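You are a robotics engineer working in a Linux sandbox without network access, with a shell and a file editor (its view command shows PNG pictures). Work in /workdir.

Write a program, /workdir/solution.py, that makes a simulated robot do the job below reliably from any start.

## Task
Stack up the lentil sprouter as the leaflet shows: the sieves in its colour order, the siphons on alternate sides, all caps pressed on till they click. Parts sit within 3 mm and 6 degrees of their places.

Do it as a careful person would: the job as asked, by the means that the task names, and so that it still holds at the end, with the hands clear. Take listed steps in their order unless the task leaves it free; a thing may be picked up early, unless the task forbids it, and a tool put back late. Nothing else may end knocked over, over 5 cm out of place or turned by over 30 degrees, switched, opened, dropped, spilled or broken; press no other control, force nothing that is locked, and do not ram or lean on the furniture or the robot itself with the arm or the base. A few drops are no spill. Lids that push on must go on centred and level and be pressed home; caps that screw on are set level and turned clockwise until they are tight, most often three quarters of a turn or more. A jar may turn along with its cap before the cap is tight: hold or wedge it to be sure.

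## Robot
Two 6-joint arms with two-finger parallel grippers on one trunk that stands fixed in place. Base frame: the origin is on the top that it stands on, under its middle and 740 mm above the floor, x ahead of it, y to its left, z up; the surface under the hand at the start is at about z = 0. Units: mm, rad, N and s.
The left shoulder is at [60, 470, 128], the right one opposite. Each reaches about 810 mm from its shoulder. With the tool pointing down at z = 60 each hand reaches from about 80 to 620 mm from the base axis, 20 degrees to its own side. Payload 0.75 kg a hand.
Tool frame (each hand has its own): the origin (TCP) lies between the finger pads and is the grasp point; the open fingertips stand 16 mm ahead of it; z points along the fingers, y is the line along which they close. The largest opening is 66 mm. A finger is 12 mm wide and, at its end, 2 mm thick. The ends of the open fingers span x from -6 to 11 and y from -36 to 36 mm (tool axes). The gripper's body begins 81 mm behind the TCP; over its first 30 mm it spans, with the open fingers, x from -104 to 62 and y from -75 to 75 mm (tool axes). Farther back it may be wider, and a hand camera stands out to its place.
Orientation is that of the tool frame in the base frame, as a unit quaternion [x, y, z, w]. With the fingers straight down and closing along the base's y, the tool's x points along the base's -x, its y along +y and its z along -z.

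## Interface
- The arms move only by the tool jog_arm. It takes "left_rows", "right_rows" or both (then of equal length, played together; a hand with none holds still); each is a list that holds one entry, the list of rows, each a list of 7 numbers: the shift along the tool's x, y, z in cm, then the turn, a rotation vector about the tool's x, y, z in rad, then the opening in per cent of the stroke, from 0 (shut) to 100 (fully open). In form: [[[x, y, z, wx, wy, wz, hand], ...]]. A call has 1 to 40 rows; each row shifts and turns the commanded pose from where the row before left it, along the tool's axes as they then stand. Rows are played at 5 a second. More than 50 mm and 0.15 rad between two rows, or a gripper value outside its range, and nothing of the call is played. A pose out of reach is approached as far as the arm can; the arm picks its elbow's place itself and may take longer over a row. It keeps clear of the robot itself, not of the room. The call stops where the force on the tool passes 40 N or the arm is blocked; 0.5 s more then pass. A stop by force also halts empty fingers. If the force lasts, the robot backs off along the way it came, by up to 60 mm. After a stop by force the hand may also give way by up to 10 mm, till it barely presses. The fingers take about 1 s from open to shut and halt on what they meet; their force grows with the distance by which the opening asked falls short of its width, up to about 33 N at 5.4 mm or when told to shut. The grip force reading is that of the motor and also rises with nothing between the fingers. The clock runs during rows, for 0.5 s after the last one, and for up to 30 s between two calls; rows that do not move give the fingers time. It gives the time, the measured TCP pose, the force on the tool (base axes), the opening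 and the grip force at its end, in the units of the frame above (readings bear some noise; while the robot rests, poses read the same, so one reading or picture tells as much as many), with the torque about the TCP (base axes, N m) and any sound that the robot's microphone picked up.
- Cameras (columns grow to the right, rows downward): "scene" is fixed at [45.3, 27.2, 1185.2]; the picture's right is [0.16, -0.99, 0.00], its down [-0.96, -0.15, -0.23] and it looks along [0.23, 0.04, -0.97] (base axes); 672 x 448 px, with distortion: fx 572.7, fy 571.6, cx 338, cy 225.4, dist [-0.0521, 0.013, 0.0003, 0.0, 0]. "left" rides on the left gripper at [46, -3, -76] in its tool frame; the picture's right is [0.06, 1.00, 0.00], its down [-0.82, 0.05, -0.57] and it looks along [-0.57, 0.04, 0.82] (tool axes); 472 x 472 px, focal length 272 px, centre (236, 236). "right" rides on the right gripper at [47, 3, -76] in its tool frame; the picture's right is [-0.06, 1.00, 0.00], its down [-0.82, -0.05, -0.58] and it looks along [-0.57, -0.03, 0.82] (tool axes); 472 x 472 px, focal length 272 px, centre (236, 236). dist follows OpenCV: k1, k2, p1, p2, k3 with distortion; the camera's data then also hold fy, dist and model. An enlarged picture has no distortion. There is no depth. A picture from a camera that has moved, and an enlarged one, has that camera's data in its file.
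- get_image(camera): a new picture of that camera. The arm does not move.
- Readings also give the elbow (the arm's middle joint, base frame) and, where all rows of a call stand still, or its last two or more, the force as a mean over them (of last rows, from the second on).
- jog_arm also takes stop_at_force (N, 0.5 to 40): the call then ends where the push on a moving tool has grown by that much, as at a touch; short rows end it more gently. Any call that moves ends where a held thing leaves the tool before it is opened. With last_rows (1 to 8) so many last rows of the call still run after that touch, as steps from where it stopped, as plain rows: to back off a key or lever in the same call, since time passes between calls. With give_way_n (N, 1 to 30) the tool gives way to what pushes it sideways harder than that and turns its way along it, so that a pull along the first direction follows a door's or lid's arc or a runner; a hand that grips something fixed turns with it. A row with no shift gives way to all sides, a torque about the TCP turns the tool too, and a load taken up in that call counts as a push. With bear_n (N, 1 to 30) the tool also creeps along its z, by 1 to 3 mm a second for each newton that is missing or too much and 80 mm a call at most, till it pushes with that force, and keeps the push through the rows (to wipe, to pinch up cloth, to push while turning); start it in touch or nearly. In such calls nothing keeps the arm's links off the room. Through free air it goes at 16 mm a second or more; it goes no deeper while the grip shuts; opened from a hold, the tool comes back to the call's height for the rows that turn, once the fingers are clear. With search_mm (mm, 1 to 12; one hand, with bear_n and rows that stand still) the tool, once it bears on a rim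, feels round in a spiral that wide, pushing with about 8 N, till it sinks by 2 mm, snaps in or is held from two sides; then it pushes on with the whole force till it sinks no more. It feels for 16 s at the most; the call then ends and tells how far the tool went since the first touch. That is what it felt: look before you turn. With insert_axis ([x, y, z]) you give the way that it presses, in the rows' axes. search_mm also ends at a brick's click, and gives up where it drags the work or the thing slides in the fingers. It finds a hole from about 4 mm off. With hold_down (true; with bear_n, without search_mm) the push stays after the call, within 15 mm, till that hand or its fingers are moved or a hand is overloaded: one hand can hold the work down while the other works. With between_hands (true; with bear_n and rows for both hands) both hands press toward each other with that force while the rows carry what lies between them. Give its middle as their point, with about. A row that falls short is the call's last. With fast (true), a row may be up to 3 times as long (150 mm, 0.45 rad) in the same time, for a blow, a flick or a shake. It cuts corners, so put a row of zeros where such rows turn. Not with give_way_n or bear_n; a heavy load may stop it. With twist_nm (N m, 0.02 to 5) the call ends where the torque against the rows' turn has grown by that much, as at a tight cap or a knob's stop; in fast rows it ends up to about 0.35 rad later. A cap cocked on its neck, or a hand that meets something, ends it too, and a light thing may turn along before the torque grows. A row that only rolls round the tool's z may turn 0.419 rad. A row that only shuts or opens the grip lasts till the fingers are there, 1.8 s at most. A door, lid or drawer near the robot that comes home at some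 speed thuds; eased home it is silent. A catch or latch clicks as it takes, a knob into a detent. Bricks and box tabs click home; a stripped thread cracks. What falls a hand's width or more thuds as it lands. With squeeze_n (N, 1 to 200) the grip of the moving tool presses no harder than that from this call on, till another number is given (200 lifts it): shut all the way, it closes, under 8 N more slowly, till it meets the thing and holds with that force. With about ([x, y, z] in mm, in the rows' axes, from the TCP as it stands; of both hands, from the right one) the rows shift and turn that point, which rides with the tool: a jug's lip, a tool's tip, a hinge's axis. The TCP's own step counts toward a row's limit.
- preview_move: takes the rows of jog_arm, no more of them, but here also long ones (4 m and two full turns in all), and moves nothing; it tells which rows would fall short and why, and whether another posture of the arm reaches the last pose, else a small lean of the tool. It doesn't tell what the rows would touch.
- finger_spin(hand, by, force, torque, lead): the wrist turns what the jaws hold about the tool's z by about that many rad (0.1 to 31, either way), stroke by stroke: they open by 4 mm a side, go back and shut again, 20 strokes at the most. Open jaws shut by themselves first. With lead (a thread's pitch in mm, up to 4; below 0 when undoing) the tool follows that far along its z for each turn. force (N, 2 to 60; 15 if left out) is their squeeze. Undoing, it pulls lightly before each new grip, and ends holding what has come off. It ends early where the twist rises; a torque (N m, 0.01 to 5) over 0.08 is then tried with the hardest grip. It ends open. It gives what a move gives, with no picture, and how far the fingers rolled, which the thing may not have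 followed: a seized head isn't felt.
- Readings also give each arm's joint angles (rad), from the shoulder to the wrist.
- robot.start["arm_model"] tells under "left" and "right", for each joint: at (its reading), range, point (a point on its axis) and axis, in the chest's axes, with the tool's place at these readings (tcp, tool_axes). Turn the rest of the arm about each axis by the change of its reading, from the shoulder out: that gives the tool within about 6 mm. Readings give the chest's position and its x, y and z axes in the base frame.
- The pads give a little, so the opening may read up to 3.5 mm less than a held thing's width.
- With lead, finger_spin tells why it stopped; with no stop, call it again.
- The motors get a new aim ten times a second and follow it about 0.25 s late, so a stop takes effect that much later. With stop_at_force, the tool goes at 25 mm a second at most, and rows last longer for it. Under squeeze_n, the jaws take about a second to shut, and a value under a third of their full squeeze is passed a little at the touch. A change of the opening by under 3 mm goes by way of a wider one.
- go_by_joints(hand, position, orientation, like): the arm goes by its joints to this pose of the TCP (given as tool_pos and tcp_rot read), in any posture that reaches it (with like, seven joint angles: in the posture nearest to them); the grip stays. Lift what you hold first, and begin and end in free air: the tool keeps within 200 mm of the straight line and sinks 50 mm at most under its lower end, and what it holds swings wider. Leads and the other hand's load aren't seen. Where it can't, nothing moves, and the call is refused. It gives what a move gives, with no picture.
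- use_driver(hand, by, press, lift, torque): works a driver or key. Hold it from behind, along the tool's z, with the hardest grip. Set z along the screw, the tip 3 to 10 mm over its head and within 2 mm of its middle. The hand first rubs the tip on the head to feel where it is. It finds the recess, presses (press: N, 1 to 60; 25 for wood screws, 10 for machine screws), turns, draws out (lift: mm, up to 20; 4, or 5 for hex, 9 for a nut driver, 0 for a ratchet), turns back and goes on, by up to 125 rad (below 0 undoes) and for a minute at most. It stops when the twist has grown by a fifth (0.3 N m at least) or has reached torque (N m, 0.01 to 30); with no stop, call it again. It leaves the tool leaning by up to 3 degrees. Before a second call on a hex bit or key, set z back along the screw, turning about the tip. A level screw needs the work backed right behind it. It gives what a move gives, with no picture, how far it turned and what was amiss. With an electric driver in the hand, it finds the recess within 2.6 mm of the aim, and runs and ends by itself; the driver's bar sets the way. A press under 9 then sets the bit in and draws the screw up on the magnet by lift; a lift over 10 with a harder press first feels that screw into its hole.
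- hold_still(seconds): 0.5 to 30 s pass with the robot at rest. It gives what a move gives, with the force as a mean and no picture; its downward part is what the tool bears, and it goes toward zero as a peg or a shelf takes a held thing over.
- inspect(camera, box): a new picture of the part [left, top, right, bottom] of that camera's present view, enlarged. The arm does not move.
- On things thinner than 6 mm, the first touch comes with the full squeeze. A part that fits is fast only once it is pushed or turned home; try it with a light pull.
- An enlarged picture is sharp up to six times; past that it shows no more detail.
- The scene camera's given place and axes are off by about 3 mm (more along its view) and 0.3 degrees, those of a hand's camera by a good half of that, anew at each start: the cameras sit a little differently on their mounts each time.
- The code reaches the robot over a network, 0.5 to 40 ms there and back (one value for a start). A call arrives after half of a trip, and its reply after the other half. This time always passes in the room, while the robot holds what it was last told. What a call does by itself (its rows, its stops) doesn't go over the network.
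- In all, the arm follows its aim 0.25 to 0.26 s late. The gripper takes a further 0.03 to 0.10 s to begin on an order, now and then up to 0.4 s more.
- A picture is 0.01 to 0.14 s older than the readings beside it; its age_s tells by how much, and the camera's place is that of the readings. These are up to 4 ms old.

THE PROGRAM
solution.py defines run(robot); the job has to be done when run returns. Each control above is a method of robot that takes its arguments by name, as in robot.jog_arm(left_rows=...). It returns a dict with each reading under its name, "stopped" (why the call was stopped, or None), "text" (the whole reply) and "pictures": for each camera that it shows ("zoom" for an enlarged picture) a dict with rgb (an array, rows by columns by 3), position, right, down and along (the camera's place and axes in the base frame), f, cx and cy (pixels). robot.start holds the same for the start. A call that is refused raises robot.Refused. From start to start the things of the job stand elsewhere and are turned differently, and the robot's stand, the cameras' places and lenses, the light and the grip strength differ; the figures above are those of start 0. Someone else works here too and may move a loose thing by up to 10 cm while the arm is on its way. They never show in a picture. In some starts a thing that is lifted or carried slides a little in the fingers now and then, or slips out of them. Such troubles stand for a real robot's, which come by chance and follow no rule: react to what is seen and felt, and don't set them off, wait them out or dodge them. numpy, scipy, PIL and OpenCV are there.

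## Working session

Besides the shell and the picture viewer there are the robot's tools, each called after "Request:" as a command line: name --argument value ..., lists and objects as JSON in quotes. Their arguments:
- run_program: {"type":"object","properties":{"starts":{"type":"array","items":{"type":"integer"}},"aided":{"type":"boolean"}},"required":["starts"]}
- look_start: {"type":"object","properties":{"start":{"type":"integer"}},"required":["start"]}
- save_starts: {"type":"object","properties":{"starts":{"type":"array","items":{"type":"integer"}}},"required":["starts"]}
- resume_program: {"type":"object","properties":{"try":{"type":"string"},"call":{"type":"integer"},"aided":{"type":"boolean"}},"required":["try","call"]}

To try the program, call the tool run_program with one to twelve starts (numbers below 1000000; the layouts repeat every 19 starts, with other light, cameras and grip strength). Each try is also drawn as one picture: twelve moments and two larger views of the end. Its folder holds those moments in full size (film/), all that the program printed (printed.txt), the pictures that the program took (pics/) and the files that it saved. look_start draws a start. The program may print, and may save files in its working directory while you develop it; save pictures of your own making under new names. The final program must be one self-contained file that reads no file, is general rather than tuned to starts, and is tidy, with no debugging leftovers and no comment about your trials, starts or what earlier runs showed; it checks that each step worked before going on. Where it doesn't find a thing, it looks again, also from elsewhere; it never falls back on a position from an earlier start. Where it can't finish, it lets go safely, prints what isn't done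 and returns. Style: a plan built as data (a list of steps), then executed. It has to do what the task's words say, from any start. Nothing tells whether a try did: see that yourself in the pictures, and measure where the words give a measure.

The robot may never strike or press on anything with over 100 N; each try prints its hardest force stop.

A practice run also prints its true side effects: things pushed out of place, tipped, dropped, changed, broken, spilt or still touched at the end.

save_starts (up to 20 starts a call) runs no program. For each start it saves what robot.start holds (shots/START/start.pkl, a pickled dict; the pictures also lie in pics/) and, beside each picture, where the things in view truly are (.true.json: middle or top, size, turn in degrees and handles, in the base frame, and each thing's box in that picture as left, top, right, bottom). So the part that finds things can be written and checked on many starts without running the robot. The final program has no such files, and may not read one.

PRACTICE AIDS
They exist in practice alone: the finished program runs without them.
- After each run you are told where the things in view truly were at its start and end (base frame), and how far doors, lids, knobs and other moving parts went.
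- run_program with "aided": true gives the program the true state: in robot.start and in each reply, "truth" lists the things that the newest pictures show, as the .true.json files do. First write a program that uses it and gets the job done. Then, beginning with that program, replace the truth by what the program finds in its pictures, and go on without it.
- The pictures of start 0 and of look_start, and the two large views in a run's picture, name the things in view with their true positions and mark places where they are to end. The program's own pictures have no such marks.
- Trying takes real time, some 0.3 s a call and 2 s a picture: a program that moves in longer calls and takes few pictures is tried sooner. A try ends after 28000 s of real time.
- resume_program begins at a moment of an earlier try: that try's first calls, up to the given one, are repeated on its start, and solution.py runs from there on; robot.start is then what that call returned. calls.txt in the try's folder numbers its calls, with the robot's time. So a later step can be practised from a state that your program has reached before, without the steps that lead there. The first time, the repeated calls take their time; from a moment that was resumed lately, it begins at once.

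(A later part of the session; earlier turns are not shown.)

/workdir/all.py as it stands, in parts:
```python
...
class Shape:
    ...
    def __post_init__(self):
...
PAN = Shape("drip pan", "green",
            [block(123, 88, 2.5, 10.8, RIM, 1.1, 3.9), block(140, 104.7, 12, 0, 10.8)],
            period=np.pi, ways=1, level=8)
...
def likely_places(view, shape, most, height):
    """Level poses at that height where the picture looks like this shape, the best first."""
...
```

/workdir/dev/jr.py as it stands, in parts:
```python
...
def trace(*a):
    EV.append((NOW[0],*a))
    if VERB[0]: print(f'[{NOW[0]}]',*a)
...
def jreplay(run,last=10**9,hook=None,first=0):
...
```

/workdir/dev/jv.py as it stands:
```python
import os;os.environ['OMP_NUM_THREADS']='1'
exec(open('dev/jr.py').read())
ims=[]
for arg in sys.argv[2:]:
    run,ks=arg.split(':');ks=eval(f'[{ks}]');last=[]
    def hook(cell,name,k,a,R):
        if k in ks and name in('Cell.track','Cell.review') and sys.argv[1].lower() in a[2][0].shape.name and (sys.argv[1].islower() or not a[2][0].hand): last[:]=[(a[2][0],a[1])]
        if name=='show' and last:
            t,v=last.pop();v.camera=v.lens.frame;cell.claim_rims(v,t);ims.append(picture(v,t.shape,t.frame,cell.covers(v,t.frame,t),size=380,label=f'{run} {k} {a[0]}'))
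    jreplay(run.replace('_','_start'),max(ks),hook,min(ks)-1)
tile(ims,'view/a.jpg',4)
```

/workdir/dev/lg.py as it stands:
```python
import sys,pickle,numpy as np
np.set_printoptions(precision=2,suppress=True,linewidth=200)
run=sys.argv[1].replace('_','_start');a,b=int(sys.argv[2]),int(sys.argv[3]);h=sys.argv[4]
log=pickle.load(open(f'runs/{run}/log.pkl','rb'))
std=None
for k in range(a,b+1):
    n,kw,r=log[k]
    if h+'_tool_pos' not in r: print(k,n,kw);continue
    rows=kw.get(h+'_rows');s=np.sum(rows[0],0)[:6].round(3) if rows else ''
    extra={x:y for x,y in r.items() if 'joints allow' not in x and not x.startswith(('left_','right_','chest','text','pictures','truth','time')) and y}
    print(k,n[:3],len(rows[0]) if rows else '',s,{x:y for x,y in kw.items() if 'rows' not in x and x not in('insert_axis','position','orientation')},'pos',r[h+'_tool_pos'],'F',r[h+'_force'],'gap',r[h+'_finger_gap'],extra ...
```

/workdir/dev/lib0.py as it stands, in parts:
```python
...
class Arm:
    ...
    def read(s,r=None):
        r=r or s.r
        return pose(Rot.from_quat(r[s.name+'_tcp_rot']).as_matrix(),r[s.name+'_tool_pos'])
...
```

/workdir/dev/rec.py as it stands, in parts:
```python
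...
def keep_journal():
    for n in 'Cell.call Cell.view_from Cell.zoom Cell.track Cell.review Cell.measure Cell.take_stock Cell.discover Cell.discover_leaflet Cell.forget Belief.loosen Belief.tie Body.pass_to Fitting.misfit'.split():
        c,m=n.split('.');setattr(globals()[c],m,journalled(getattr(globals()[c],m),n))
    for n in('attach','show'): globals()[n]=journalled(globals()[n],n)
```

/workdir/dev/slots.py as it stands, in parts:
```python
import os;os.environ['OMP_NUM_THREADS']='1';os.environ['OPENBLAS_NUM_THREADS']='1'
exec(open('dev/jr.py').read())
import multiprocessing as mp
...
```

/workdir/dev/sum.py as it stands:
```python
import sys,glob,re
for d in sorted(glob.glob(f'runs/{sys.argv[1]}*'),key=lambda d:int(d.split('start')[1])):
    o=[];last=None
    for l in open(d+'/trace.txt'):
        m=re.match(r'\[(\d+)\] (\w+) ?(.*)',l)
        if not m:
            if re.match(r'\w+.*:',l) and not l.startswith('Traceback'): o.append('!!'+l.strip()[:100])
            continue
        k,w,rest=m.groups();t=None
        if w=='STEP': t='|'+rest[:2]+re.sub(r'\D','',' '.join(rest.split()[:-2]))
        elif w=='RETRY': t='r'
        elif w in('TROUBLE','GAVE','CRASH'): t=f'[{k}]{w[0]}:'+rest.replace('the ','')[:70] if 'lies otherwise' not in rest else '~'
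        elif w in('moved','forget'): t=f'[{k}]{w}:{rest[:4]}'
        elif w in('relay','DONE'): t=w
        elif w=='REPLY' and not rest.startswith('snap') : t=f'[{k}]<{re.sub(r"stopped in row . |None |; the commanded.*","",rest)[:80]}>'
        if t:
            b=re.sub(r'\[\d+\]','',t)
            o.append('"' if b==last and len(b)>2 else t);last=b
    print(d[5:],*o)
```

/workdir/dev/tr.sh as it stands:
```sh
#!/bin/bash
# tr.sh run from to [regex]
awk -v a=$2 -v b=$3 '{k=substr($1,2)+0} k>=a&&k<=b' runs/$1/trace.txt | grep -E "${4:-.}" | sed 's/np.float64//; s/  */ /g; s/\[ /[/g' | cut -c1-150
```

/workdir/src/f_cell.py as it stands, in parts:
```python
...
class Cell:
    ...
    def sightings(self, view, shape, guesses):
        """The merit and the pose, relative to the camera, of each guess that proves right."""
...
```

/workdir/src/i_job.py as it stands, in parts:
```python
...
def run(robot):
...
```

Request:
run_program --starts '[58,59,60,61,64,65,66,67,74,72]' --aided true

```text
start 58: the program ran to its end; ended at 1123 s after 533 calls; force stops 0; side effects: none; picture: runs/022_start58/film.png
truly, at the start (base frame, mm): drip pan middle [358.0, 35.0, 20.0], turned -90.0 degrees; sprouting tray middle [151.0, -112.0, 20.0], turned -78.0 degrees; green seed sieve middle [420.0, 303.0, 9.0], turned -113.0 degrees; sprouting tray middle [185.0, -270.0, 20.0], turned -139.0 degrees; orange seed sieve middle [289.0, 187.0, 9.0], turned -100.0 degrees; sprouting tray middle [376.0, -138.0, 20.0], turned -87.0 degrees; blue seed sieve middle [474.0, 495.0, 9.0], turned -27.0 degrees; sprouting tray middle [358.0, -310.0, 20.0], turned -93.0 degrees; yellow seed sieve middle [445.0, 163.0, 9.0], turned -109.0 degrees; sprouting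 tray middle [520.0, -161.0, 20.0], turned -92.0 degrees; purple seed sieve middle [337.0, 335.0, 9.0], turned -108.0 degrees; sprouter lid middle [497.0, -348.0, 15.0], turned -69.0 degrees; watering funnel middle [207.0, 13.0, 21.0], turned -85.0 degrees; siphon cap middle [168.0, 190.0, 9.0], turned 43.0 degrees; siphon cap middle [208.0, 154.0, 9.0], turned -81.0 degrees; siphon cap middle [205.0, 428.0, 9.0], turned -142.0 degrees
truly, at the end (base frame, mm): drip pan middle [358.0, 35.0, 20.0], turned -90.0 degrees; sprouting tray middle [360.0, 34.0, 185.0], turned -90.0 degrees; green seed sieve middle [358.0, 51.0, 49.0], turned -90.0 degrees; sprouting tray middle [358.0, 34.0, 86.0], turned 90.0 degrees; orange seed sieve middle [358.0, 16.0, 82.0], turned -90.0 degrees; sprouting tray middle [358.0, 34.0, 53.0], turned -90.0 degrees; blue seed sieve middle [358.0, 54.0, 115.0], turned -90.0 degrees; sprouting tray middle [360.0, 35.0, 152.0], turned 90.0 degrees; yellow seed sieve middle [359.0, 18.0, 148.0], turned -90.0 degrees; sprouting tray middle [359.0, 35.0, 119.0], turned -90.0 degrees; purple seed sieve middle [361.0, 53.0, 181.0], turned 90.0 degrees; sprouter lid middle [360.0, 33.0, 213.0], turned -90.0 degrees; watering funnel middle [360.0, 70.0, 229.0], turned -46.0 degrees; vent cap middle [360.0, -7.0, 218.0], turned 19.0 degrees

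start 59: the program ran to its end; ended at 1128 s after 522 calls; force stops 0; side effects: none; picture: runs/022_start59/film.png
truly, at the start (base frame, mm): drip pan middle [393.0, -1.0, 20.0], turned -90.0 degrees; sprouting tray middle [123.0, -83.0, 20.0], turned 76.0 degrees; green seed sieve middle [442.0, 249.0, 9.0], turned -83.0 degrees; sprouting tray middle [185.0, -263.0, 20.0], turned -50.0 degrees; orange seed sieve middle [320.0, 172.0, 9.0], turned -95.0 degrees; sprouting tray middle [414.0, -179.0, 20.0], turned -84.0 degrees; blue seed sieve middle [147.0, 240.0, 9.0], turned 1.0 degrees; sprouting tray middle [426.0, -343.0, 20.0], turned -112.0 degrees; yellow seed sieve middle [474.0, 141.0, 9.0], turned -91.0 degrees; sprouting tray middle [578.0, -276.0, 20.0], turned -75.0 degrees; purple seed sieve middle [326.0, 299.0, 9.0], turned -94.0 degrees; sprouter lid middle [522.0, -439.0, 15.0], turned 59.0 degrees; watering funnel middle [229.0, -10.0, 21.0], turned -71.0 degrees; siphon cap middle [310.0, -134.0, 9.0], turned -52.0 degrees; siphon cap middle [331.0, -101.0, 9.0], turned 162.0 degrees; siphon cap middle [261.0, -138.0, 9.0], turned 136.0 degrees
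truly, at the end (base frame, mm): drip pan middle [393.0, -1.0, 20.0], turned -90.0 degrees; sprouting tray middle [395.0, 0.0, 152.0], turned 90.0 degrees; green seed sieve middle [393.0, 17.0, 49.0], turned -90.0 degrees; sprouting tray middle [394.0, -1.0, 86.0], turned 90.0 degrees; orange seed sieve middle [395.0, -19.0, 82.0], turned -90.0 degrees; sprouting tray middle [393.0, -1.0, 53.0], turned -90.0 degrees; blue seed sieve middle [395.0, 17.0, 115.0], turned -90.0 degrees; sprouting tray middle [394.0, -1.0, 119.0], turned -90.0 degrees; yellow seed sieve middle [394.0, -19.0, 148.0], turned -90.0 degrees; sprouting tray middle [395.0, 0.0, 185.0], turned -90.0 degrees; purple seed sieve middle [395.0, 19.0, 181.0], turned 90.0 degrees; sprouter lid middle [395.0, 0.0, 213.0], turned -89.0 degrees; watering funnel middle [394.0, 36.0, 229.0], turned -99.0 degrees; siphon cap middle [394.0, 41.0, 83.0], turned -102.0 degrees; siphon cap middle [393.0, -43.0, 50.0], turned -168.0 degrees; siphon cap middle [394.0, -43.0, 116.0], turned 146.0 degrees

start 60: the program ran to its end; ended at 1097 s after 506 calls; force stops 0; side effects: none; picture: runs/022_start60/film.png
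truly, at the start (base frame, mm): drip pan middle [393.0, 70.0, 20.0], turned -90.0 degrees; sprouting tray middle [268.0, -121.0, 20.0], turned -82.0 degrees; green seed sieve middle [455.0, 306.0, 9.0], turned -97.0 degrees; sprouting tray middle [212.0, -312.0, 20.0], turned -7.0 degrees; orange seed sieve middle [324.0, 192.0, 9.0], turned -117.0 degrees; sprouting tray middle [412.0, -105.0, 20.0], turned -82.0 degrees; blue seed sieve middle [395.0, 474.0, 9.0], turned -143.0 degrees; sprouting tray middle [427.0, -283.0, 20.0], turned -71.0 degrees; yellow seed sieve middle [341.0, 353.0, 9.0], turned 43.0 degrees; sprouting tray middle [542.0, -106.0, 20.0], turned -87.0 degrees; purple seed sieve middle [174.0, 221.0, 9.0], turned 126.0 degrees; sprouter lid middle [545.0, -233.0, 15.0], turned -81.0 degrees; watering funnel middle [238.0, 19.0, 21.0], turned -121.0 degrees; siphon cap middle [226.0, 292.0, 9.0], turned -67.0 degrees; siphon cap middle [363.0, 593.0, 9.0], turned -101.0 degrees; siphon cap middle [244.0, 512.0, 9.0], turned 53.0 degrees
truly, at the end (base frame, mm): drip pan middle [393.0, 70.0, 20.0], turned -90.0 degrees; sprouting tray middle [394.0, 69.0, 185.0], turned -90.0 degrees; sprouting tray middle [394.0, 68.0, 152.0], turned 90.0 degrees; orange seed sieve middle [394.0, 51.0, 82.0], turned -90.0 degrees; sprouting tray middle [393.0, 70.0, 53.0], turned -90.0 degrees; blue seed sieve middle [395.0, 85.0, 115.0], turned -90.0 degrees; sprouting tray middle [393.0, 69.0, 86.0], turned 90.0 degrees; yellow seed sieve middle [395.0, 49.0, 148.0], turned -90.0 degrees; sprouting tray middle [393.0, 69.0, 119.0], turned -90.0 degrees; purple seed sieve middle [396.0, 86.0, 181.0], turned -90.0 degrees; sprouter lid middle [394.0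, 69.0, 213.0], turned -90.0 degrees; watering funnel middle [394.0, 105.0, 229.0], turned -8.0 degrees; vent cap middle [393.0, 29.0, 218.0], turned 3.0 degrees

start 61: the program ran to its end; ended at 1156 s after 533 calls; force stops 0; side effects: none; picture: runs/022_start61/film.png
truly, at the start (base frame, mm): drip pan middle [393.0, 70.0, 20.0], turned -90.0 degrees; sprouting tray middle [295.0, -144.0, 20.0], turned -97.0 degrees; green seed sieve middle [454.0, 348.0, 9.0], turned -103.0 degrees; sprouting tray middle [123.0, -269.0, 20.0], turned 167.0 degrees; orange seed sieve middle [176.0, 120.0, 9.0], turned 39.0 degrees; sprouting tray middle [419.0, -122.0, 20.0], turned -99.0 degrees; blue seed sieve middle [494.0, 536.0, 9.0], turned -77.0 degrees; sprouting tray middle [355.0, -293.0, 20.0], turned -118.0 degrees; yellow seed sieve middle [473.0, 220.0, 9.0], turned -90.0 degrees; sprouting tray middle [514.0, -110.0, 20.0], turned -93.0 degrees; purple seed sieve middle [219.0, 473.0, 9.0], turned -166.0 degrees; sprouter lid middle [553.0, -338.0, 15.0], turned 117.0 degrees; watering funnel middle [249.0, 26.0, 21.0], turned -71.0 degrees; siphon cap middle [215.0, 186.0, 9.0], turned -73.0 degrees; siphon cap middle [281.0, 146.0, 9.0], turned 155.0 degrees; siphon cap middle [339.0, -48.0, 9.0], turned 122.0 degrees
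truly, at the end (base frame, mm): drip pan middle [393.0, 70.0, 20.0], turned -90.0 degrees; sprouting tray middle [395.0, 71.0, 152.0], turned 90.0 degrees; green seed sieve middle [394.0, 87.0, 49.0], turned -90.0 degrees; sprouting tray middle [394.0, 71.0, 185.0], turned -90.0 degrees; orange seed sieve middle [395.0, 52.0, 82.0], turned 90.0 degrees; sprouting tray middle [394.0, 70.0, 53.0], turned -90.0 degrees; blue seed sieve middle [394.0, 88.0, 115.0], turned -90.0 degrees; sprouting tray middle [394.0, 70.0, 86.0], turned 90.0 degrees; yellow seed sieve middle [396.0, 54.0, 148.0], turned -90.0 degrees; sprouting tray middle [394.0, 70.0, 119.0], turned -90.0 degrees; purple seed sieve middle [394.0, 89.0, 181.0], turned -90.0 degrees; sprouter lid middle [394.0, 72.0, 213.0], turned -90.0 degrees; watering funnel middle [394.0, 107.0, 229.0], turned 40.0 degrees; siphon cap middle [394.0, 28.0, 50.0], turned 119.0 degrees; vent cap middle [394.0, 32.0, 218.0], turned -68.0 degrees

start 64: the program ran to its end; ended at 1192 s after 569 calls; force stops 0; side effects: none; picture: runs/022_start64/film.png
truly, at the start (base frame, mm): drip pan middle [393.0, -1.0, 20.0], turned -90.0 degrees; sprouting tray middle [287.0, -182.0, 20.0], turned -97.0 degrees; green seed sieve middle [433.0, 336.0, 9.0], turned 124.0 degrees; sprouting tray middle [129.0, -249.0, 20.0], turned 46.0 degrees; orange seed sieve middle [290.0, 147.0, 9.0], turned -62.0 degrees; sprouting tray middle [427.0, -160.0, 20.0], turned -83.0 degrees; blue seed sieve middle [291.0, 502.0, 9.0], turned 132.0 degrees; sprouting tray middle [339.0, -403.0, 20.0], turned 42.0 degrees; yellow seed sieve middle [479.0, 127.0, 9.0], turned -58.0 degrees; sprouting tray middle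 [537.0, -221.0, 20.0], turned -87.0 degrees; purple seed sieve middle [337.0, 403.0, 9.0], turned -54.0 degrees; sprouter lid middle [596.0, -368.0, 15.0], turned -150.0 degrees; watering funnel middle [268.0, -21.0, 21.0], turned -90.0 degrees; siphon cap middle [349.0, 197.0, 9.0], turned 59.0 degrees; siphon cap middle [153.0, 79.0, 9.0], turned -49.0 degrees; siphon cap middle [217.0, 64.0, 9.0], turned 171.0 degrees
truly, at the end (base frame, mm): drip pan middle [393.0, -1.0, 20.0], turned -90.0 degrees; sprouting tray middle [393.0, -1.0, 53.0], turned -90.0 degrees; green seed sieve middle [394.0, 18.0, 49.0], turned 91.0 degrees; sprouting tray middle [394.0, 0.0, 152.0], turned 90.0 degrees; orange seed sieve middle [392.0, -19.0, 82.0], turned -90.0 degrees; sprouting tray middle [393.0, -1.0, 86.0], turned 90.0 degrees; blue seed sieve middle [394.0, 16.0, 115.0], turned -89.0 degrees; sprouting tray middle [394.0, -1.0, 185.0], turned -89.0 degrees; yellow seed sieve middle [396.0, -16.0, 148.0], turned -90.0 degrees; sprouting tray middle [394.0, -1.0, 119.0], turned -90.0 degrees; purple seed sieve middle [396.0, 18.0, 181.0], turned 91.0 degrees; sprouter lid middle [394.0, -1.0, 213.0], turned -89.0 degrees; watering funnel middle [393.0, 34.0, 229.0], turned 21.0 degrees; siphon cap middle [394.0, -43.0, 50.0], turned -32.0 degrees; siphon cap middle [394.0, -43.0, 116.0], turned 149.0 degrees; siphon cap middle [395.0, -43.0, 182.0], turned -169.0 degrees

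start 65: the program ran to its end; ended at 1105 s after 519 calls; force stops 0; side effects: none; picture: runs/022_start65/film.png
truly, at the start (base frame, mm): drip pan middle [393.0, 70.0, 20.0], turned -90.0 degrees; sprouting tray middle [276.0, -103.0, 20.0], turned -115.0 degrees; green seed sieve middle [425.0, 466.0, 9.0], turned -129.0 degrees; sprouting tray middle [173.0, -279.0, 20.0], turned 142.0 degrees; orange seed sieve middle [280.0, 226.0, 9.0], turned -90.0 degrees; sprouting tray middle [410.0, -107.0, 20.0], turned -101.0 degrees; blue seed sieve middle [249.0, 462.0, 9.0], turned 35.0 degrees; sprouting tray middle [387.0, -299.0, 20.0], turned -100.0 degrees; yellow seed sieve middle [479.0, 240.0, 9.0], turned -87.0 degrees; sprouting tray middle [498.0, -170.0, 20.0], turned -113.0 degrees; purple seed sieve middle [365.0, 326.0, 9.0], turned 132.0 degrees; sprouter lid middle [579.0, -343.0, 15.0], turned -92.0 degrees; watering funnel middle [238.0, 54.0, 21.0], turned -108.0 degrees; siphon cap middle [148.0, 19.0, 9.0], turned -88.0 degrees; siphon cap middle [211.0, 149.0, 9.0], turned -86.0 degrees; siphon cap middle [467.0, 373.0, 9.0], turned -10.0 degrees
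truly, at the end (base frame, mm): drip pan middle [393.0, 70.0, 20.0], turned -90.0 degrees; sprouting tray middle [394.0, 70.0, 185.0], turned -90.0 degrees; sprouting tray middle [394.0, 70.0, 152.0], turned 90.0 degrees; orange seed sieve middle [393.0, 52.0, 82.0], turned 90.0 degrees; sprouting tray middle [393.0, 70.0, 119.0], turned -90.0 degrees; blue seed sieve middle [393.0, 88.0, 115.0], turned 90.0 degrees; sprouting tray middle [394.0, 70.0, 86.0], turned 90.0 degrees; yellow seed sieve middle [395.0, 52.0, 148.0], turned -90.0 degrees; sprouting tray middle [394.0, 70.0, 53.0], turned -90.0 degrees; purple seed sieve middle [393.0, 87.0, 181.0], turned -90.0 degrees; sprouter lid middle [394.0, 70.0, 213.0], turned -90.0 degrees; watering funnel middle [394.0, 105.0, 229.0], turned 74.0 degrees; siphon cap middle [394.0, 112.0, 83.0], turned -96.0 degrees; vent cap middle [394.0, 30.0, 218.0], turned -98.0 degrees

start 66: the program ran to its end; ended at 1126 s after 541 calls; force stops 0; side effects: none; picture: runs/022_start66/film.png
truly, at the start (base frame, mm): drip pan middle [370.0, 30.0, 20.0], turned -74.0 degrees; sprouting tray middle [154.0, -146.0, 20.0], turned -74.0 degrees; green seed sieve middle [447.0, 237.0, 9.0], turned -88.0 degrees; sprouting tray middle [275.0, -356.0, 20.0], turned -61.0 degrees; orange seed sieve middle [240.0, 136.0, 9.0], turned 64.0 degrees; sprouting tray middle [366.0, -179.0, 20.0], turned -60.0 degrees; blue seed sieve middle [397.0, 444.0, 9.0], turned -82.0 degrees; sprouting tray middle [449.0, -349.0, 20.0], turned -99.0 degrees; yellow seed sieve middle [473.0, 149.0, 9.0], turned -90.0 degrees; sprouting tray middle [492.0, -145.0, 20.0], turned -75.0 degrees; purple seed sieve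 middle [315.0, 262.0, 9.0], turned -90.0 degrees; sprouter lid middle [604.0, -421.0, 15.0], turned 124.0 degrees; watering funnel middle [249.0, -10.0, 21.0], turned -93.0 degrees; siphon cap middle [162.0, 10.0, 9.0], turned 29.0 degrees; siphon cap middle [134.0, 283.0, 9.0], turned -56.0 degrees; siphon cap middle [170.0, 183.0, 9.0], turned 138.0 degrees
truly, at the end (base frame, mm): drip pan middle [370.0, 30.0, 20.0], turned -74.0 degrees; sprouting tray middle [370.0, 30.0, 86.0], turned 107.0 degrees; sprouting tray middle [370.0, 30.0, 152.0], turned 107.0 degrees; sprouting tray middle [370.0, 30.0, 119.0], turned -73.0 degrees; blue seed sieve middle [365.0, 46.0, 115.0], turned 107.0 degrees; sprouting tray middle [371.0, 30.0, 185.0], turned -73.0 degrees; yellow seed sieve middle [375.0, 14.0, 148.0], turned -73.0 degrees; sprouting tray middle [370.0, 29.0, 53.0], turned -73.0 degrees; purple seed sieve middle [367.0, 49.0, 181.0], turned 107.0 degrees; sprouter lid middle [371.0, 30.0, 213.0], turned -73.0 degrees; watering funnel middle [361.0, 64.0, 229.0], turned -41.0 degrees; vent cap middle [382.0, -8.0, 218.0], turned 45.0 degrees

start 67: the program ran to its end; ended at 1152 s after 540 calls; force stops 0; side effects: none; picture: runs/022_start67/film.png
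truly, at the start (base frame, mm): drip pan middle [393.0, 70.0, 20.0], turned -90.0 degrees; sprouting tray middle [124.0, -102.0, 20.0], turned -51.0 degrees; green seed sieve middle [138.0, 208.0, 9.0], turned -104.0 degrees; sprouting tray middle [233.0, -304.0, 20.0], turned 41.0 degrees; orange seed sieve middle [302.0, 214.0, 9.0], turned -100.0 degrees; sprouting tray middle [395.0, -150.0, 20.0], turned -86.0 degrees; blue seed sieve middle [417.0, 447.0, 9.0], turned -135.0 degrees; sprouting tray middle [411.0, -408.0, 20.0], turned -154.0 degrees; yellow seed sieve middle [468.0, 267.0, 9.0], turned -75.0 degrees; sprouting tray middle [600.0, -153.0, 20.0], turned -47.0 degrees; purple seed sieve middle [211.0, 408.0, 9.0], turned -8.0 degrees; sprouter lid middle [560.0, -268.0, 15.0], turned 142.0 degrees; watering funnel middle [243.0, -13.0, 21.0], turned -104.0 degrees; siphon cap middle [361.0, 282.0, 9.0], turned 61.0 degrees; siphon cap middle [308.0, -35.0, 9.0], turned -99.0 degrees; siphon cap middle [200.0, 33.0, 9.0], turned -146.0 degrees
truly, at the end (base frame, mm): drip pan middle [393.0, 70.0, 20.0], turned -90.0 degrees; sprouting tray middle [394.0, 70.0, 152.0], turned 91.0 degrees; green seed sieve middle [393.0, 88.0, 49.0], turned -90.0 degrees; sprouting tray middle [393.0, 70.0, 185.0], turned -89.0 degrees; orange seed sieve middle [393.0, 53.0, 82.0], turned -90.0 degrees; sprouting tray middle [393.0, 69.0, 53.0], turned -90.0 degrees; blue seed sieve middle [394.0, 89.0, 115.0], turned 91.0 degrees; sprouting tray middle [394.0, 69.0, 86.0], turned 90.0 degrees; yellow seed sieve middle [394.0, 52.0, 148.0], turned -89.0 degrees; sprouting tray middle [394.0, 70.0, 119.0], turned -89.0 degrees; purple seed sieve middle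 [392.0, 89.0, 181.0], turned 91.0 degrees; sprouter lid middle [393.0, 71.0, 213.0], turned -89.0 degrees; watering funnel middle [392.0, 106.0, 229.0], turned -27.0 degrees; vent cap middle [394.0, 31.0, 218.0], turned 25.0 degrees

start 74: the program ran to its end; ended at 1170 s after 554 calls; force stops 0; side effects: none; picture: runs/022_start74/film.png
truly, at the start (base frame, mm): drip pan middle [393.0, -1.0, 20.0], turned -90.0 degrees; sprouting tray middle [191.0, -268.0, 20.0], turned 29.0 degrees; green seed sieve middle [362.0, 188.0, 9.0], turned -79.0 degrees; sprouting tray middle [257.0, -418.0, 20.0], turned -54.0 degrees; orange seed sieve middle [105.0, -61.0, 9.0], turned 17.0 degrees; sprouting tray middle [322.0, -177.0, 20.0], turned -89.0 degrees; blue seed sieve middle [298.0, 447.0, 9.0], turned 125.0 degrees; sprouting tray middle [437.0, -362.0, 20.0], turned -58.0 degrees; yellow seed sieve middle [474.0, 415.0, 9.0], turned -64.0 degrees; sprouting tray middle [509.0, -211.0, 20.0], turned -94.0 degrees; purple seed sieve middle [153.0, 303.0, 9.0], turned -101.0 degrees; sprouter lid middle [605.0, -313.0, 15.0], turned 54.0 degrees; watering funnel middle [253.0, -13.0, 21.0], turned -68.0 degrees; siphon cap middle [252.0, 162.0, 9.0], turned 53.0 degrees; siphon cap middle [196.0, 150.0, 9.0], turned 153.0 degrees; siphon cap middle [136.0, 171.0, 9.0], turned -127.0 degrees
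truly, at the end (base frame, mm): drip pan middle [393.0, -1.0, 20.0], turned -90.0 degrees; sprouting tray middle [395.0, 0.0, 185.0], turned -90.0 degrees; green seed sieve middle [395.0, 16.0, 49.0], turned -90.0 degrees; sprouting tray middle [395.0, -1.0, 152.0], turned 90.0 degrees; orange seed sieve middle [394.0, -18.0, 82.0], turned -90.0 degrees; sprouting tray middle [394.0, -1.0, 53.0], turned -90.0 degrees; blue seed sieve middle [395.0, 17.0, 115.0], turned -90.0 degrees; sprouting tray middle [394.0, -1.0, 86.0], turned 90.0 degrees; yellow seed sieve middle [394.0, -18.0, 148.0], turned -90.0 degrees; sprouting tray middle [394.0, -1.0, 119.0], turned -90.0 degrees; purple seed sieve middle [395.0, 17.0, 181.0], turned 89.0 degrees; sprouter lid middle [395.0, -1.0, 213.0], turned -91.0 degrees; watering funnel middle [396.0, 35.0, 229.0], turned -22.0 degrees; siphon cap middle [394.0, 41.0, 83.0], turned 22.0 degrees; siphon cap middle [394.0, -43.0, 116.0], turned -38.0 degrees; siphon cap middle [395.0, 41.0, 149.0], turned -118.0 degrees

start 72: the program ran to its end; ended at 1121 s after 530 calls; force stops 0; side effects: none; picture: runs/022_start72/film.png
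truly, at the start (base frame, mm): 
truly, at the end (base frame, mm): drip pan middle [393.0, 70.0, 20.0], turned -90.0 degrees; sprouting tray middle [394.0, 69.0, 185.0], turned -90.0 degrees; sprouting tray middle [394.0, 69.0, 152.0], turned 89.0 degrees; sprouting tray middle [393.0, 69.0, 53.0], turned -90.0 degrees; sprouting tray middle [393.0, 69.0, 86.0], turned 90.0 degrees; sprouting tray middle [393.0, 68.0, 119.0], turned -90.0 degrees; sprouter lid middle [393.0, 70.0, 213.0], turned -90.0 degrees; watering funnel middle [393.0, 105.0, 229.0], turned 109.0 degrees; vent cap middle [393.0, 30.0, 218.0], turned -120.0 degrees; sprouter leaflet middle [633.0, 290.0, 133.0], turned -90.0 degrees
```

```bash
cd /workdir; python3 dev/sum.py 022 | sed -E 's/\|(tr|gr|si|or|bl|ye|pu|li|fu|ve)[0-9]? //g' | cut -c1-600; cat > dev/clicks.sh <<'E'
for d in runs/$1*; do echo ${d:14} $(grep -E "press|STEP (siphon|vent)|REPLY" $d/trace.txt | awk '{ if($2=="STEP") printf " |"; else if($2=="press") printf " p%s",$3; else printf " %s",$3}'); done
E
bash dev/clicks.sh 022; rm -f /tmp/snap/019* /tmp/snap/021*; cat dev/shapefit.py
```

```text
022_start58 [229]moved:tray ~ [516]moved:lid  DONE
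022_start59 ~ [150]moved:oran [167]moved:tray [182]forget:tray [182]T:tray is not where it was seen [247]moved:siph [248]moved:tray ~ [431]moved:lid  relay DONE
022_start60 [46]moved:drip ~ DONE
022_start61 [40]forget:tray [40]T:tray is not where it was seen [156]moved:oran ~ [258]moved:siph ~ [374]moved:tray DONE
022_start64 ~ ~ ~ ~ relay DONE
022_start65 ~ ~ ~ [425]forget:lid  [425]T:lid slipped out of fingers [439]moved:tray DONE
022_start66 ~ [133]moved:tray [187]moved:siph ~ [294]moved:tray ~ [372]moved:tray ~ DONE
022_start67 [24]forget:siph [33]forget:tray [33]T:tray is not where it was seen [174]moved:tray [277]moved:tray r ~ [351]moved:tray [370]moved:tray ~ DONE
022_start72 [45]moved:drip ~ [100]moved:tray " [126]moved:tray [149]moved:tray ~ ~ [320]moved:yell [339]moved:tray [362]moved:tray [388]moved:purp [508]moved:vent DONE
022_start74 ~ ~ [233]moved:tray ~ [326]moved:yell r [329]moved:yell relay DONE
58 | snap | snap | snap | snap | snap | snap p14
59 | snap | snap | snap | snap | snap p14 | snap p14
60 | snap | snap | snap | snap | snap | snap p14
61 | snap | snap | snap | snap p14 | snap | snap p14
64 | snap | snap | snap | snap | snap | snap p14
65 | snap | snap | snap | snap | snap | snap p14
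66 | snap | snap | snap p14 | snap | snap p14 | snap p14
67 | snap | snap | snap | snap | snap | snap p14
72 | snap | snap | snap | snap | snap | snap p14
74 | snap | snap | snap p14 | snap | snap p14 | snap p14
import sys,json,glob,pickle
exec(open('src/a_geom.py').read()+open('src/b_shape.py').read()+open('src/c_fit.py').read())
sys.path.insert(0,'dev');from tile import tile
np.set_printoptions(precision=2,suppress=True,linewidth=200)
from types import SimpleNamespace as NS
def load(f):
    p=json.load(open(f[:-4]+'.json'));p['rgb']=cv2.imread(f)[...,::-1].copy();return p
def draw(view,bodies,covers=(),k=2,im=None):
    if im is None: im=cv2.resize(view.rgb[...,::-1].astype(np.uint8),None,fx=k,fy=k,interpolation=cv2.INTER_CUBIC)
    P,N,_=contour(view,bodies,covers)
    for u in view.pixels(P): cv2.circle(im,tuple(np.round(((u+.5)*k-.5)*16).astype(int)),10,(255,0,255),-1,cv2.LINE_AA,4)
    return im
W=unit(np.array([0,.5,1]));G=unit(np.array([-1,1,0.2]))
PAR=dict(tray=dict(L=120.4,W=85.4,c=7,b=37,w=3.4,bev=.5,dx=22.5,dt=16,dl=74,dw=2.4,px=41,pt=22,pw=8,fl=10),
 lid=dict(L=120,W=85,t=11.5,hl=14,hw=36,ht=30,cx=-35,cw=23,ct=20,cwall=5,px=38,pw=8,pt=20),
 pan=dict(L=120,W=85,w=4,ft=10,fc=10,FL=140,FW=105),
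 sieve=dict(L=76,c=6,t=5,kw=12,kt=18),
 funnel=dict(R=25,h=14,r=10,h2=30,sw=13,t=42),
 cap=dict(w=15,h=13,w2=14,t=18),vent=dict(w=22,h=9,w2=21,t=14))
def make(k,p):
    p=NS(**p)
    if k=='tray': return NS(tint=W,solids=[block(p.L,p.W,p.c,p.b,40,p.bev,p.w),block(p.dw,p.dl,1,p.fl,p.dt,.6,x=p.dx),post(p.pw,p.fl,p.pt,1,x=p.px)])
    if k=='lid': return NS(tint=G,solids=[block(p.L,p.W,1.5,7,p.t,.8),block(113,78,3,0,7),block(p.hl,p.hw,4,p.t,p.ht,2.2),post(p.cw,p.t,p.ct,.5,p.cwall,x=p.cx),post(p.pw,p.t,p.pt,1,x=p.px)])
    if k=='pan': return NS(tint=G,solids=[block(p.L,p.W,2,p.ft,40,.8,p.w),block(p.FL,p.FW,p.fc,0,p.ft)])
    if k=='sieve': return NS(tint=unit(np.array([1,.3,-.3])),solids=[block(p.L,p.L,p.c,0,p.t),post(p.kw,p.t,p.kt,.8)])
    if k=='funnel': return NS(tint=W,solids=[Solid([(FILLED,0),(p.R,0),(p.R,p.h),(p.r,p.h2),(FILLED,p.h2)]),post(p.sw,p.h2,p.t,1)])
    if k in('cap','vent'): return NS(tint=W if k=='vent' else unit(np.array([.6,-1,-.3])),solids=[post(p.w,0,p.h),post(p.w2,p.h,p.t,1)])
def calib(k,obs,free=None):
    par=dict(PAR[k]);names=free or list(par);views=[];poses=[]
    for f,px,z,yaw in obs:
        v=View(load(f));c=v.on_plane(np.array(px,float),z)[0];best=None
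        for dy in np.arange(-10,11,5) if k in('tray','lid','sieve') else [0]:
          for dd in itertools.product((-2,0,2),(-2,0,2)):
            r=fit(v,[(make(k,par),np.eye(4))],flat(c[0]+dd[0],c[1]+dd[1],0,(yaw+dy)*DEG),spread([9,9,2],[.004,.004,.2]),reach=14)
            if best is None or r.support>best.support: best=r
        views.append(v);poses.append(best.pose)
    for it in range(8):
        n=len(names);N=n+6*len(views);H=np.zeros((N,N));g=np.zeros(N)
        for i,nm in enumerate(names):
            w=1/(.15 if nm in('L','W','FL','FW','R') else 2)**2;H[i,i]=w;g[i]=w*(PAR[k][nm]-par[nm])
        for i,v in enumerate(views):
            T=poses[i];S=make(k,par);P,Nn,ti=contour(v,[(S,T)]);u=v.pixels(P);wd=max(1.2,5-it)
            pl,me=edges_across(v,u,Nn,ti,2*wd);lk=me*np.exp(-.5*(pl/wd)**2);ch=lk.argmax(1);w=lk.max(1);d=pl[np.arange(len(P)),ch]
            J=np.zeros((len(P),N));J[:,n+6*i:n+6*i+6]=edge_rates(v,P,Nn,T[:3,3])
            for j,nm in enumerate(names):
                P2,N2,_=contour(v,[(make(k,{**par,nm:par[nm]+.05}),T)]);u2=v.pixels(P2)
                D=norm(P[:,None]-P2[None],axis=2)+5*norm(Nn[:,None]-N2[None],axis=2);m=D.argmin(1)
                J[:,j]=np.clip(((u2[m]-u)*unit(Nn+N2[m])).sum(1)/.05,-1.2*v.scale(P[0]),1.2*v.scale(P[0]))*(D.min(1)<2)
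            H+=J.T@(J*w[:,None]);g+=J.T@(w*d)
            pr=inv(spread([99,99,4],[.005,.005,9]));sl=slice(n+6*i,n+6*i+6);H[sl,sl]+=pr;g[sl]-=pr@offset(T,flat(*T[:2,3],0,yaw_of(T)))
        x=np.linalg.solve(H,g)
        for j,nm in enumerate(names): par[nm]+=x[j]
        if 'bev' in par: par['bev']=max(par['bev'],.05)
        poses=[nudged(T,x[n+6*i:n+6*i+6]) for i,T in enumerate(poses)]
    sd=np.sqrt(np.diag(inv(H)))
    print(k,' '.join('%s=%.2f(%.2f)'%(nm,par[nm],s) for nm,s in zip(names,sd)),[round(T[2,3],1) for T in poses])
    return [draw(v,[(make(k,par),T)],k=1) for v,T in zip(views,poses)]
if __name__=='__main__':
    A='runs/003_start10/pics/%03d_zoom.png';B='runs/006_start13/pics/%03d_zoom.png';ims=[]
    ims+=calib('tray',[(A%10,(337,215),40,-51),(A%12,(335,215),40,-47),(B%6,(337,152),40,-28),(B%2,(336,224),40,-124)])[1:3]
    ims+=calib('lid',[(A%8,(332,237),11,142),(B%1,(335,215),11,51)])[1:]
    ims+=calib('pan',[(B%3,(352,148),40,-90)])
    ims+=calib('sieve',[(A%11,(380,163),5,-100),(B%5,(332,225),5,-10)])[1:]
    ims+=calib('funnel',[(A%9,(333,212),14,0),(B%4,(312,101),42,0)])[1:]
    ims+=calib('vent',[(A%11,(213,393),14,0),(B%7,(336,198),14,0)])[1:]
    ims+=calib('cap',[(A%11,(178,42),18,0)])
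    tile(ims,'view/a.png',2)
```

```bash
cd /workdir; python3 dev/lg.py 022_65 422 427 right | cut -c1-220; dev/tr.sh 022_start65 415 432 "route|add|forget|stock"; python3 dev/bench.py '022_??' 'LAST=60' >/dev/null; python3 dev/jv.py PAN 022_65:$(grep " base " runs/022_start65/trace.txt | head -1 | tr -d '[]' | cut -d' ' -f1) 022_60:$(grep -E " (base|look) " runs/022_start60/trace.txt | head -3 | tr -d '[]' | cut -d' ' -f1 | paste -sd,)
```

```text
422 get_image {'camera': 'right'}
423 jog 6 [-1.69  0.02  2.    0.    0.    0.  ] {} pos [577.0, -354.8, 24.5] F [-2.0, 0.0, 3.6] gap 51.6 
424 jog 7 [0. 0. 0. 0. 0. 0.] {} pos [577.1, -354.7, 24.4] F [-4.2, 0.1, 4.2] gap 34.8 
425 jog 7 [ 5.61  0.57 -6.83 -0.03 -0.   -0.02] {} pos [577.9, -355.4, 88.0] F [1.4, 1.0, -5.6] gap 0.0 
426 jog 19 [ -1.37  -4.63 -20.49   0.33  -0.61  -1.68] {} pos [550.4, -469.8, 270.1] F [1.3, -0.1, -4.3] gap 65.4 
427 get_image {'camera': 'right'}
[417] route lid [578.52 -337.49 -0. ] 5.437834872469914 ('right', (1, (-0.6981317007977318)))
[425] forget lid [578.74 -338.2 63.63]
[427] add lid [572.77 -346.02 0. ]
[427] stock H lid 1.00/0.81
[427] route lid [572.9 -345.66 -0.01] 5.379905723524093 ('right', (1, (-0.6981317007977318)))
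```

View /workdir/view/a.jpg

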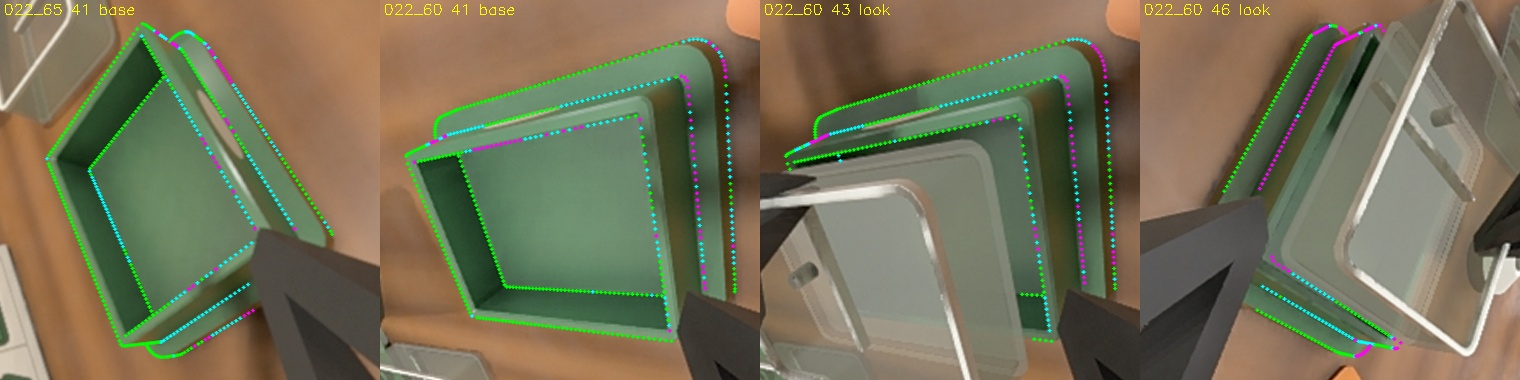

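```bash
cd /workdir; ls /tmp/snap | cut -d@ -f1 | sort -u | tr '\n' ' '; R=$(ls /tmp/snap | cut -d@ -f1 | sort -u | grep -v 72 | head -8 | sed 's/start//' | paste -sd,); for m in "0" "setpan([W,block(140,104.7,12,9.3,10.8)],(),[block(140,104.7,12,0,9.3)])" "setpan([W,block(140,104.7,12,9.8,10.8),block(140,104.7,12,0,9.8)])" "setpan([W,block(140,104.7,12,1.5,10.8)])"; do python3 dev/lean.py $R "$m" 2>&1 | tail -1; done
```

```text
022_start59 022_start60 022_start61 022_start65 022_start66 022_start67 022_start72 022_start74 [-0.49 -0.05 -0.17  0.85] [0.82 0.66] | [-0.38 -0.14 -0.26  0.88] [0.98 0.85] | [-1.65 -0.25 -0.31  0.91] [1.04 0.61] |
[-0.34 -0.13 -0.21  0.94] [0.67 0.53] | [-0.47 -0.24  0.05  0.96] [0.48 0.76] | [-0.7  -0.18  0.18  0.97] [0.65 0.5 ] |
[-0.27 -0.08 -0.15  0.87] [0.62 0.51] | [-0.29 -0.15  0.03  0.9 ] [0.58 0.75] | [-0.93 -0.13  0.04  0.93] [1.01 0.57] |
[-0.49  0.14  0.09  0.84] [0.92 0.71] | [-0.68 -0.13 -0.01  0.88] [1.17 0.96] | [-1.61 -0.28 -0.14  0.92] [1.03 0.7 ] |
```

```bash
cd /workdir; R=$(ls /tmp/snap | cut -d@ -f1 | sort -u | grep -v 72 | head -8 | sed 's/start//' | paste -sd,); for m in "setpan([W,block(140,104.7,12,10,10.8)],(),[block(140,104.7,12,0,10)])" "setpan([W,block(139,104,12,9.5,10.8)],(),[block(139,104,12,0,9.5)])" "setpan([W,block(140,104.7,12,9.8,10.8)],[block(140,104.7,12,0,9.8)])"; do python3 dev/lean.py $R "$m" 2>&1 | tail -1; done
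```

```text
[-0.25 -0.04 -0.05  0.94] [0.64 0.55] | [-0.43 -0.17  0.27  0.96] [0.49 0.79] | [-0.61 -0.09  0.36  0.97] [0.64 0.54] |
[-0.24 -0.05 -0.16  0.92] [0.64 0.57] | [-0.43 -0.15 -0.    0.94] [0.49 0.76] | [-0.54 -0.04  0.04  0.96] [0.66 0.53] |
[-0.32 -0.08 -0.11  0.91] [0.62 0.52] | [-0.46 -0.17  0.16  0.94] [0.48 0.78] | [-0.55 -0.05  0.29  0.97] [0.62 0.55] |
```

```bash
cd /workdir; cat > dev/pans.py <<'E'
import os;os.environ['OMP_NUM_THREADS']='1';os.environ['OPENBLAS_NUM_THREADS']='1'
exec(open('dev/jr.py').read())
import multiprocessing as mp
def setpan(solids,marks=(),milky=()):
    PAN.solids,PAN.marks,PAN.milky=solids,marks,milky;PAN.__post_init__()
W=PAN.solids[0]
for a in sys.argv[2:]: exec(a)
class Stop(Exception): pass
def one(run):
    o=[]
    def hook(cell,name,k,a,R):
        if name=='Cell.discover':
            for v in a[1]:
                for m,seen in cell.sightings(v,PAN,likely_places(v,PAN,5,0)):
                    p=(v.camera@seen)[:2,3];o.append((m,abs(p[0]-380)<50 and abs(p[1]-35)<60))
            raise Stop
    try: jreplay(run,10**9,hook)
    except Stop: pass
    return '%s:%.0f/%.0f'%(run[9:],100*max([m for m,t in o if t],default=0),100*max([m for m,t in o if not t],default=0))
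runs=[r[5:] for p in sys.argv[1].split(',') for r in sorted(glob.glob('runs/'+p.replace('_','_start')))]
with mp.Pool(2) as p: print(*p.map(one,runs,1))
E
python3 dev/pans.py '019_*,021_*,022_*' 0 2>&1 | tail -1;python3 dev/pans.py '019_*,021_*,022_*' "setpan([W,block(140,104.7,12,9.8,10.8)],[block(140,104.7,12,0,9.8)])" 2>&1 | tail -1
```

```text
39:96/0 4:84/0 40:96/0 41:95/0 45:97/0 46:100/0 47:95/0 48:99/0 55:97/0 57:99/0 62:98/0 63:99/0 68:91/0 69:99/0 70:98/0 71:97/0 72:98/0 73:0/0 75:97/0 58:96/0 59:96/0 60:0/0 61:96/0 64:91/0 65:98/0 66:0/0 67:99/0 72:98/0 74:93/0
39:100/0 4:82/0 40:99/0 41:96/75 45:99/0 46:100/0 47:99/0 48:100/0 55:99/0 57:100/0 62:100/0 63:100/0 68:100/0 69:100/0 70:100/0 71:100/0 72:100/0 73:95/0 75:100/0 58:100/0 59:97/0 60:93/0 61:100/0 64:98/0 65:100/0 66:0/0 67:100/76 72:100/0 74:99/0
```

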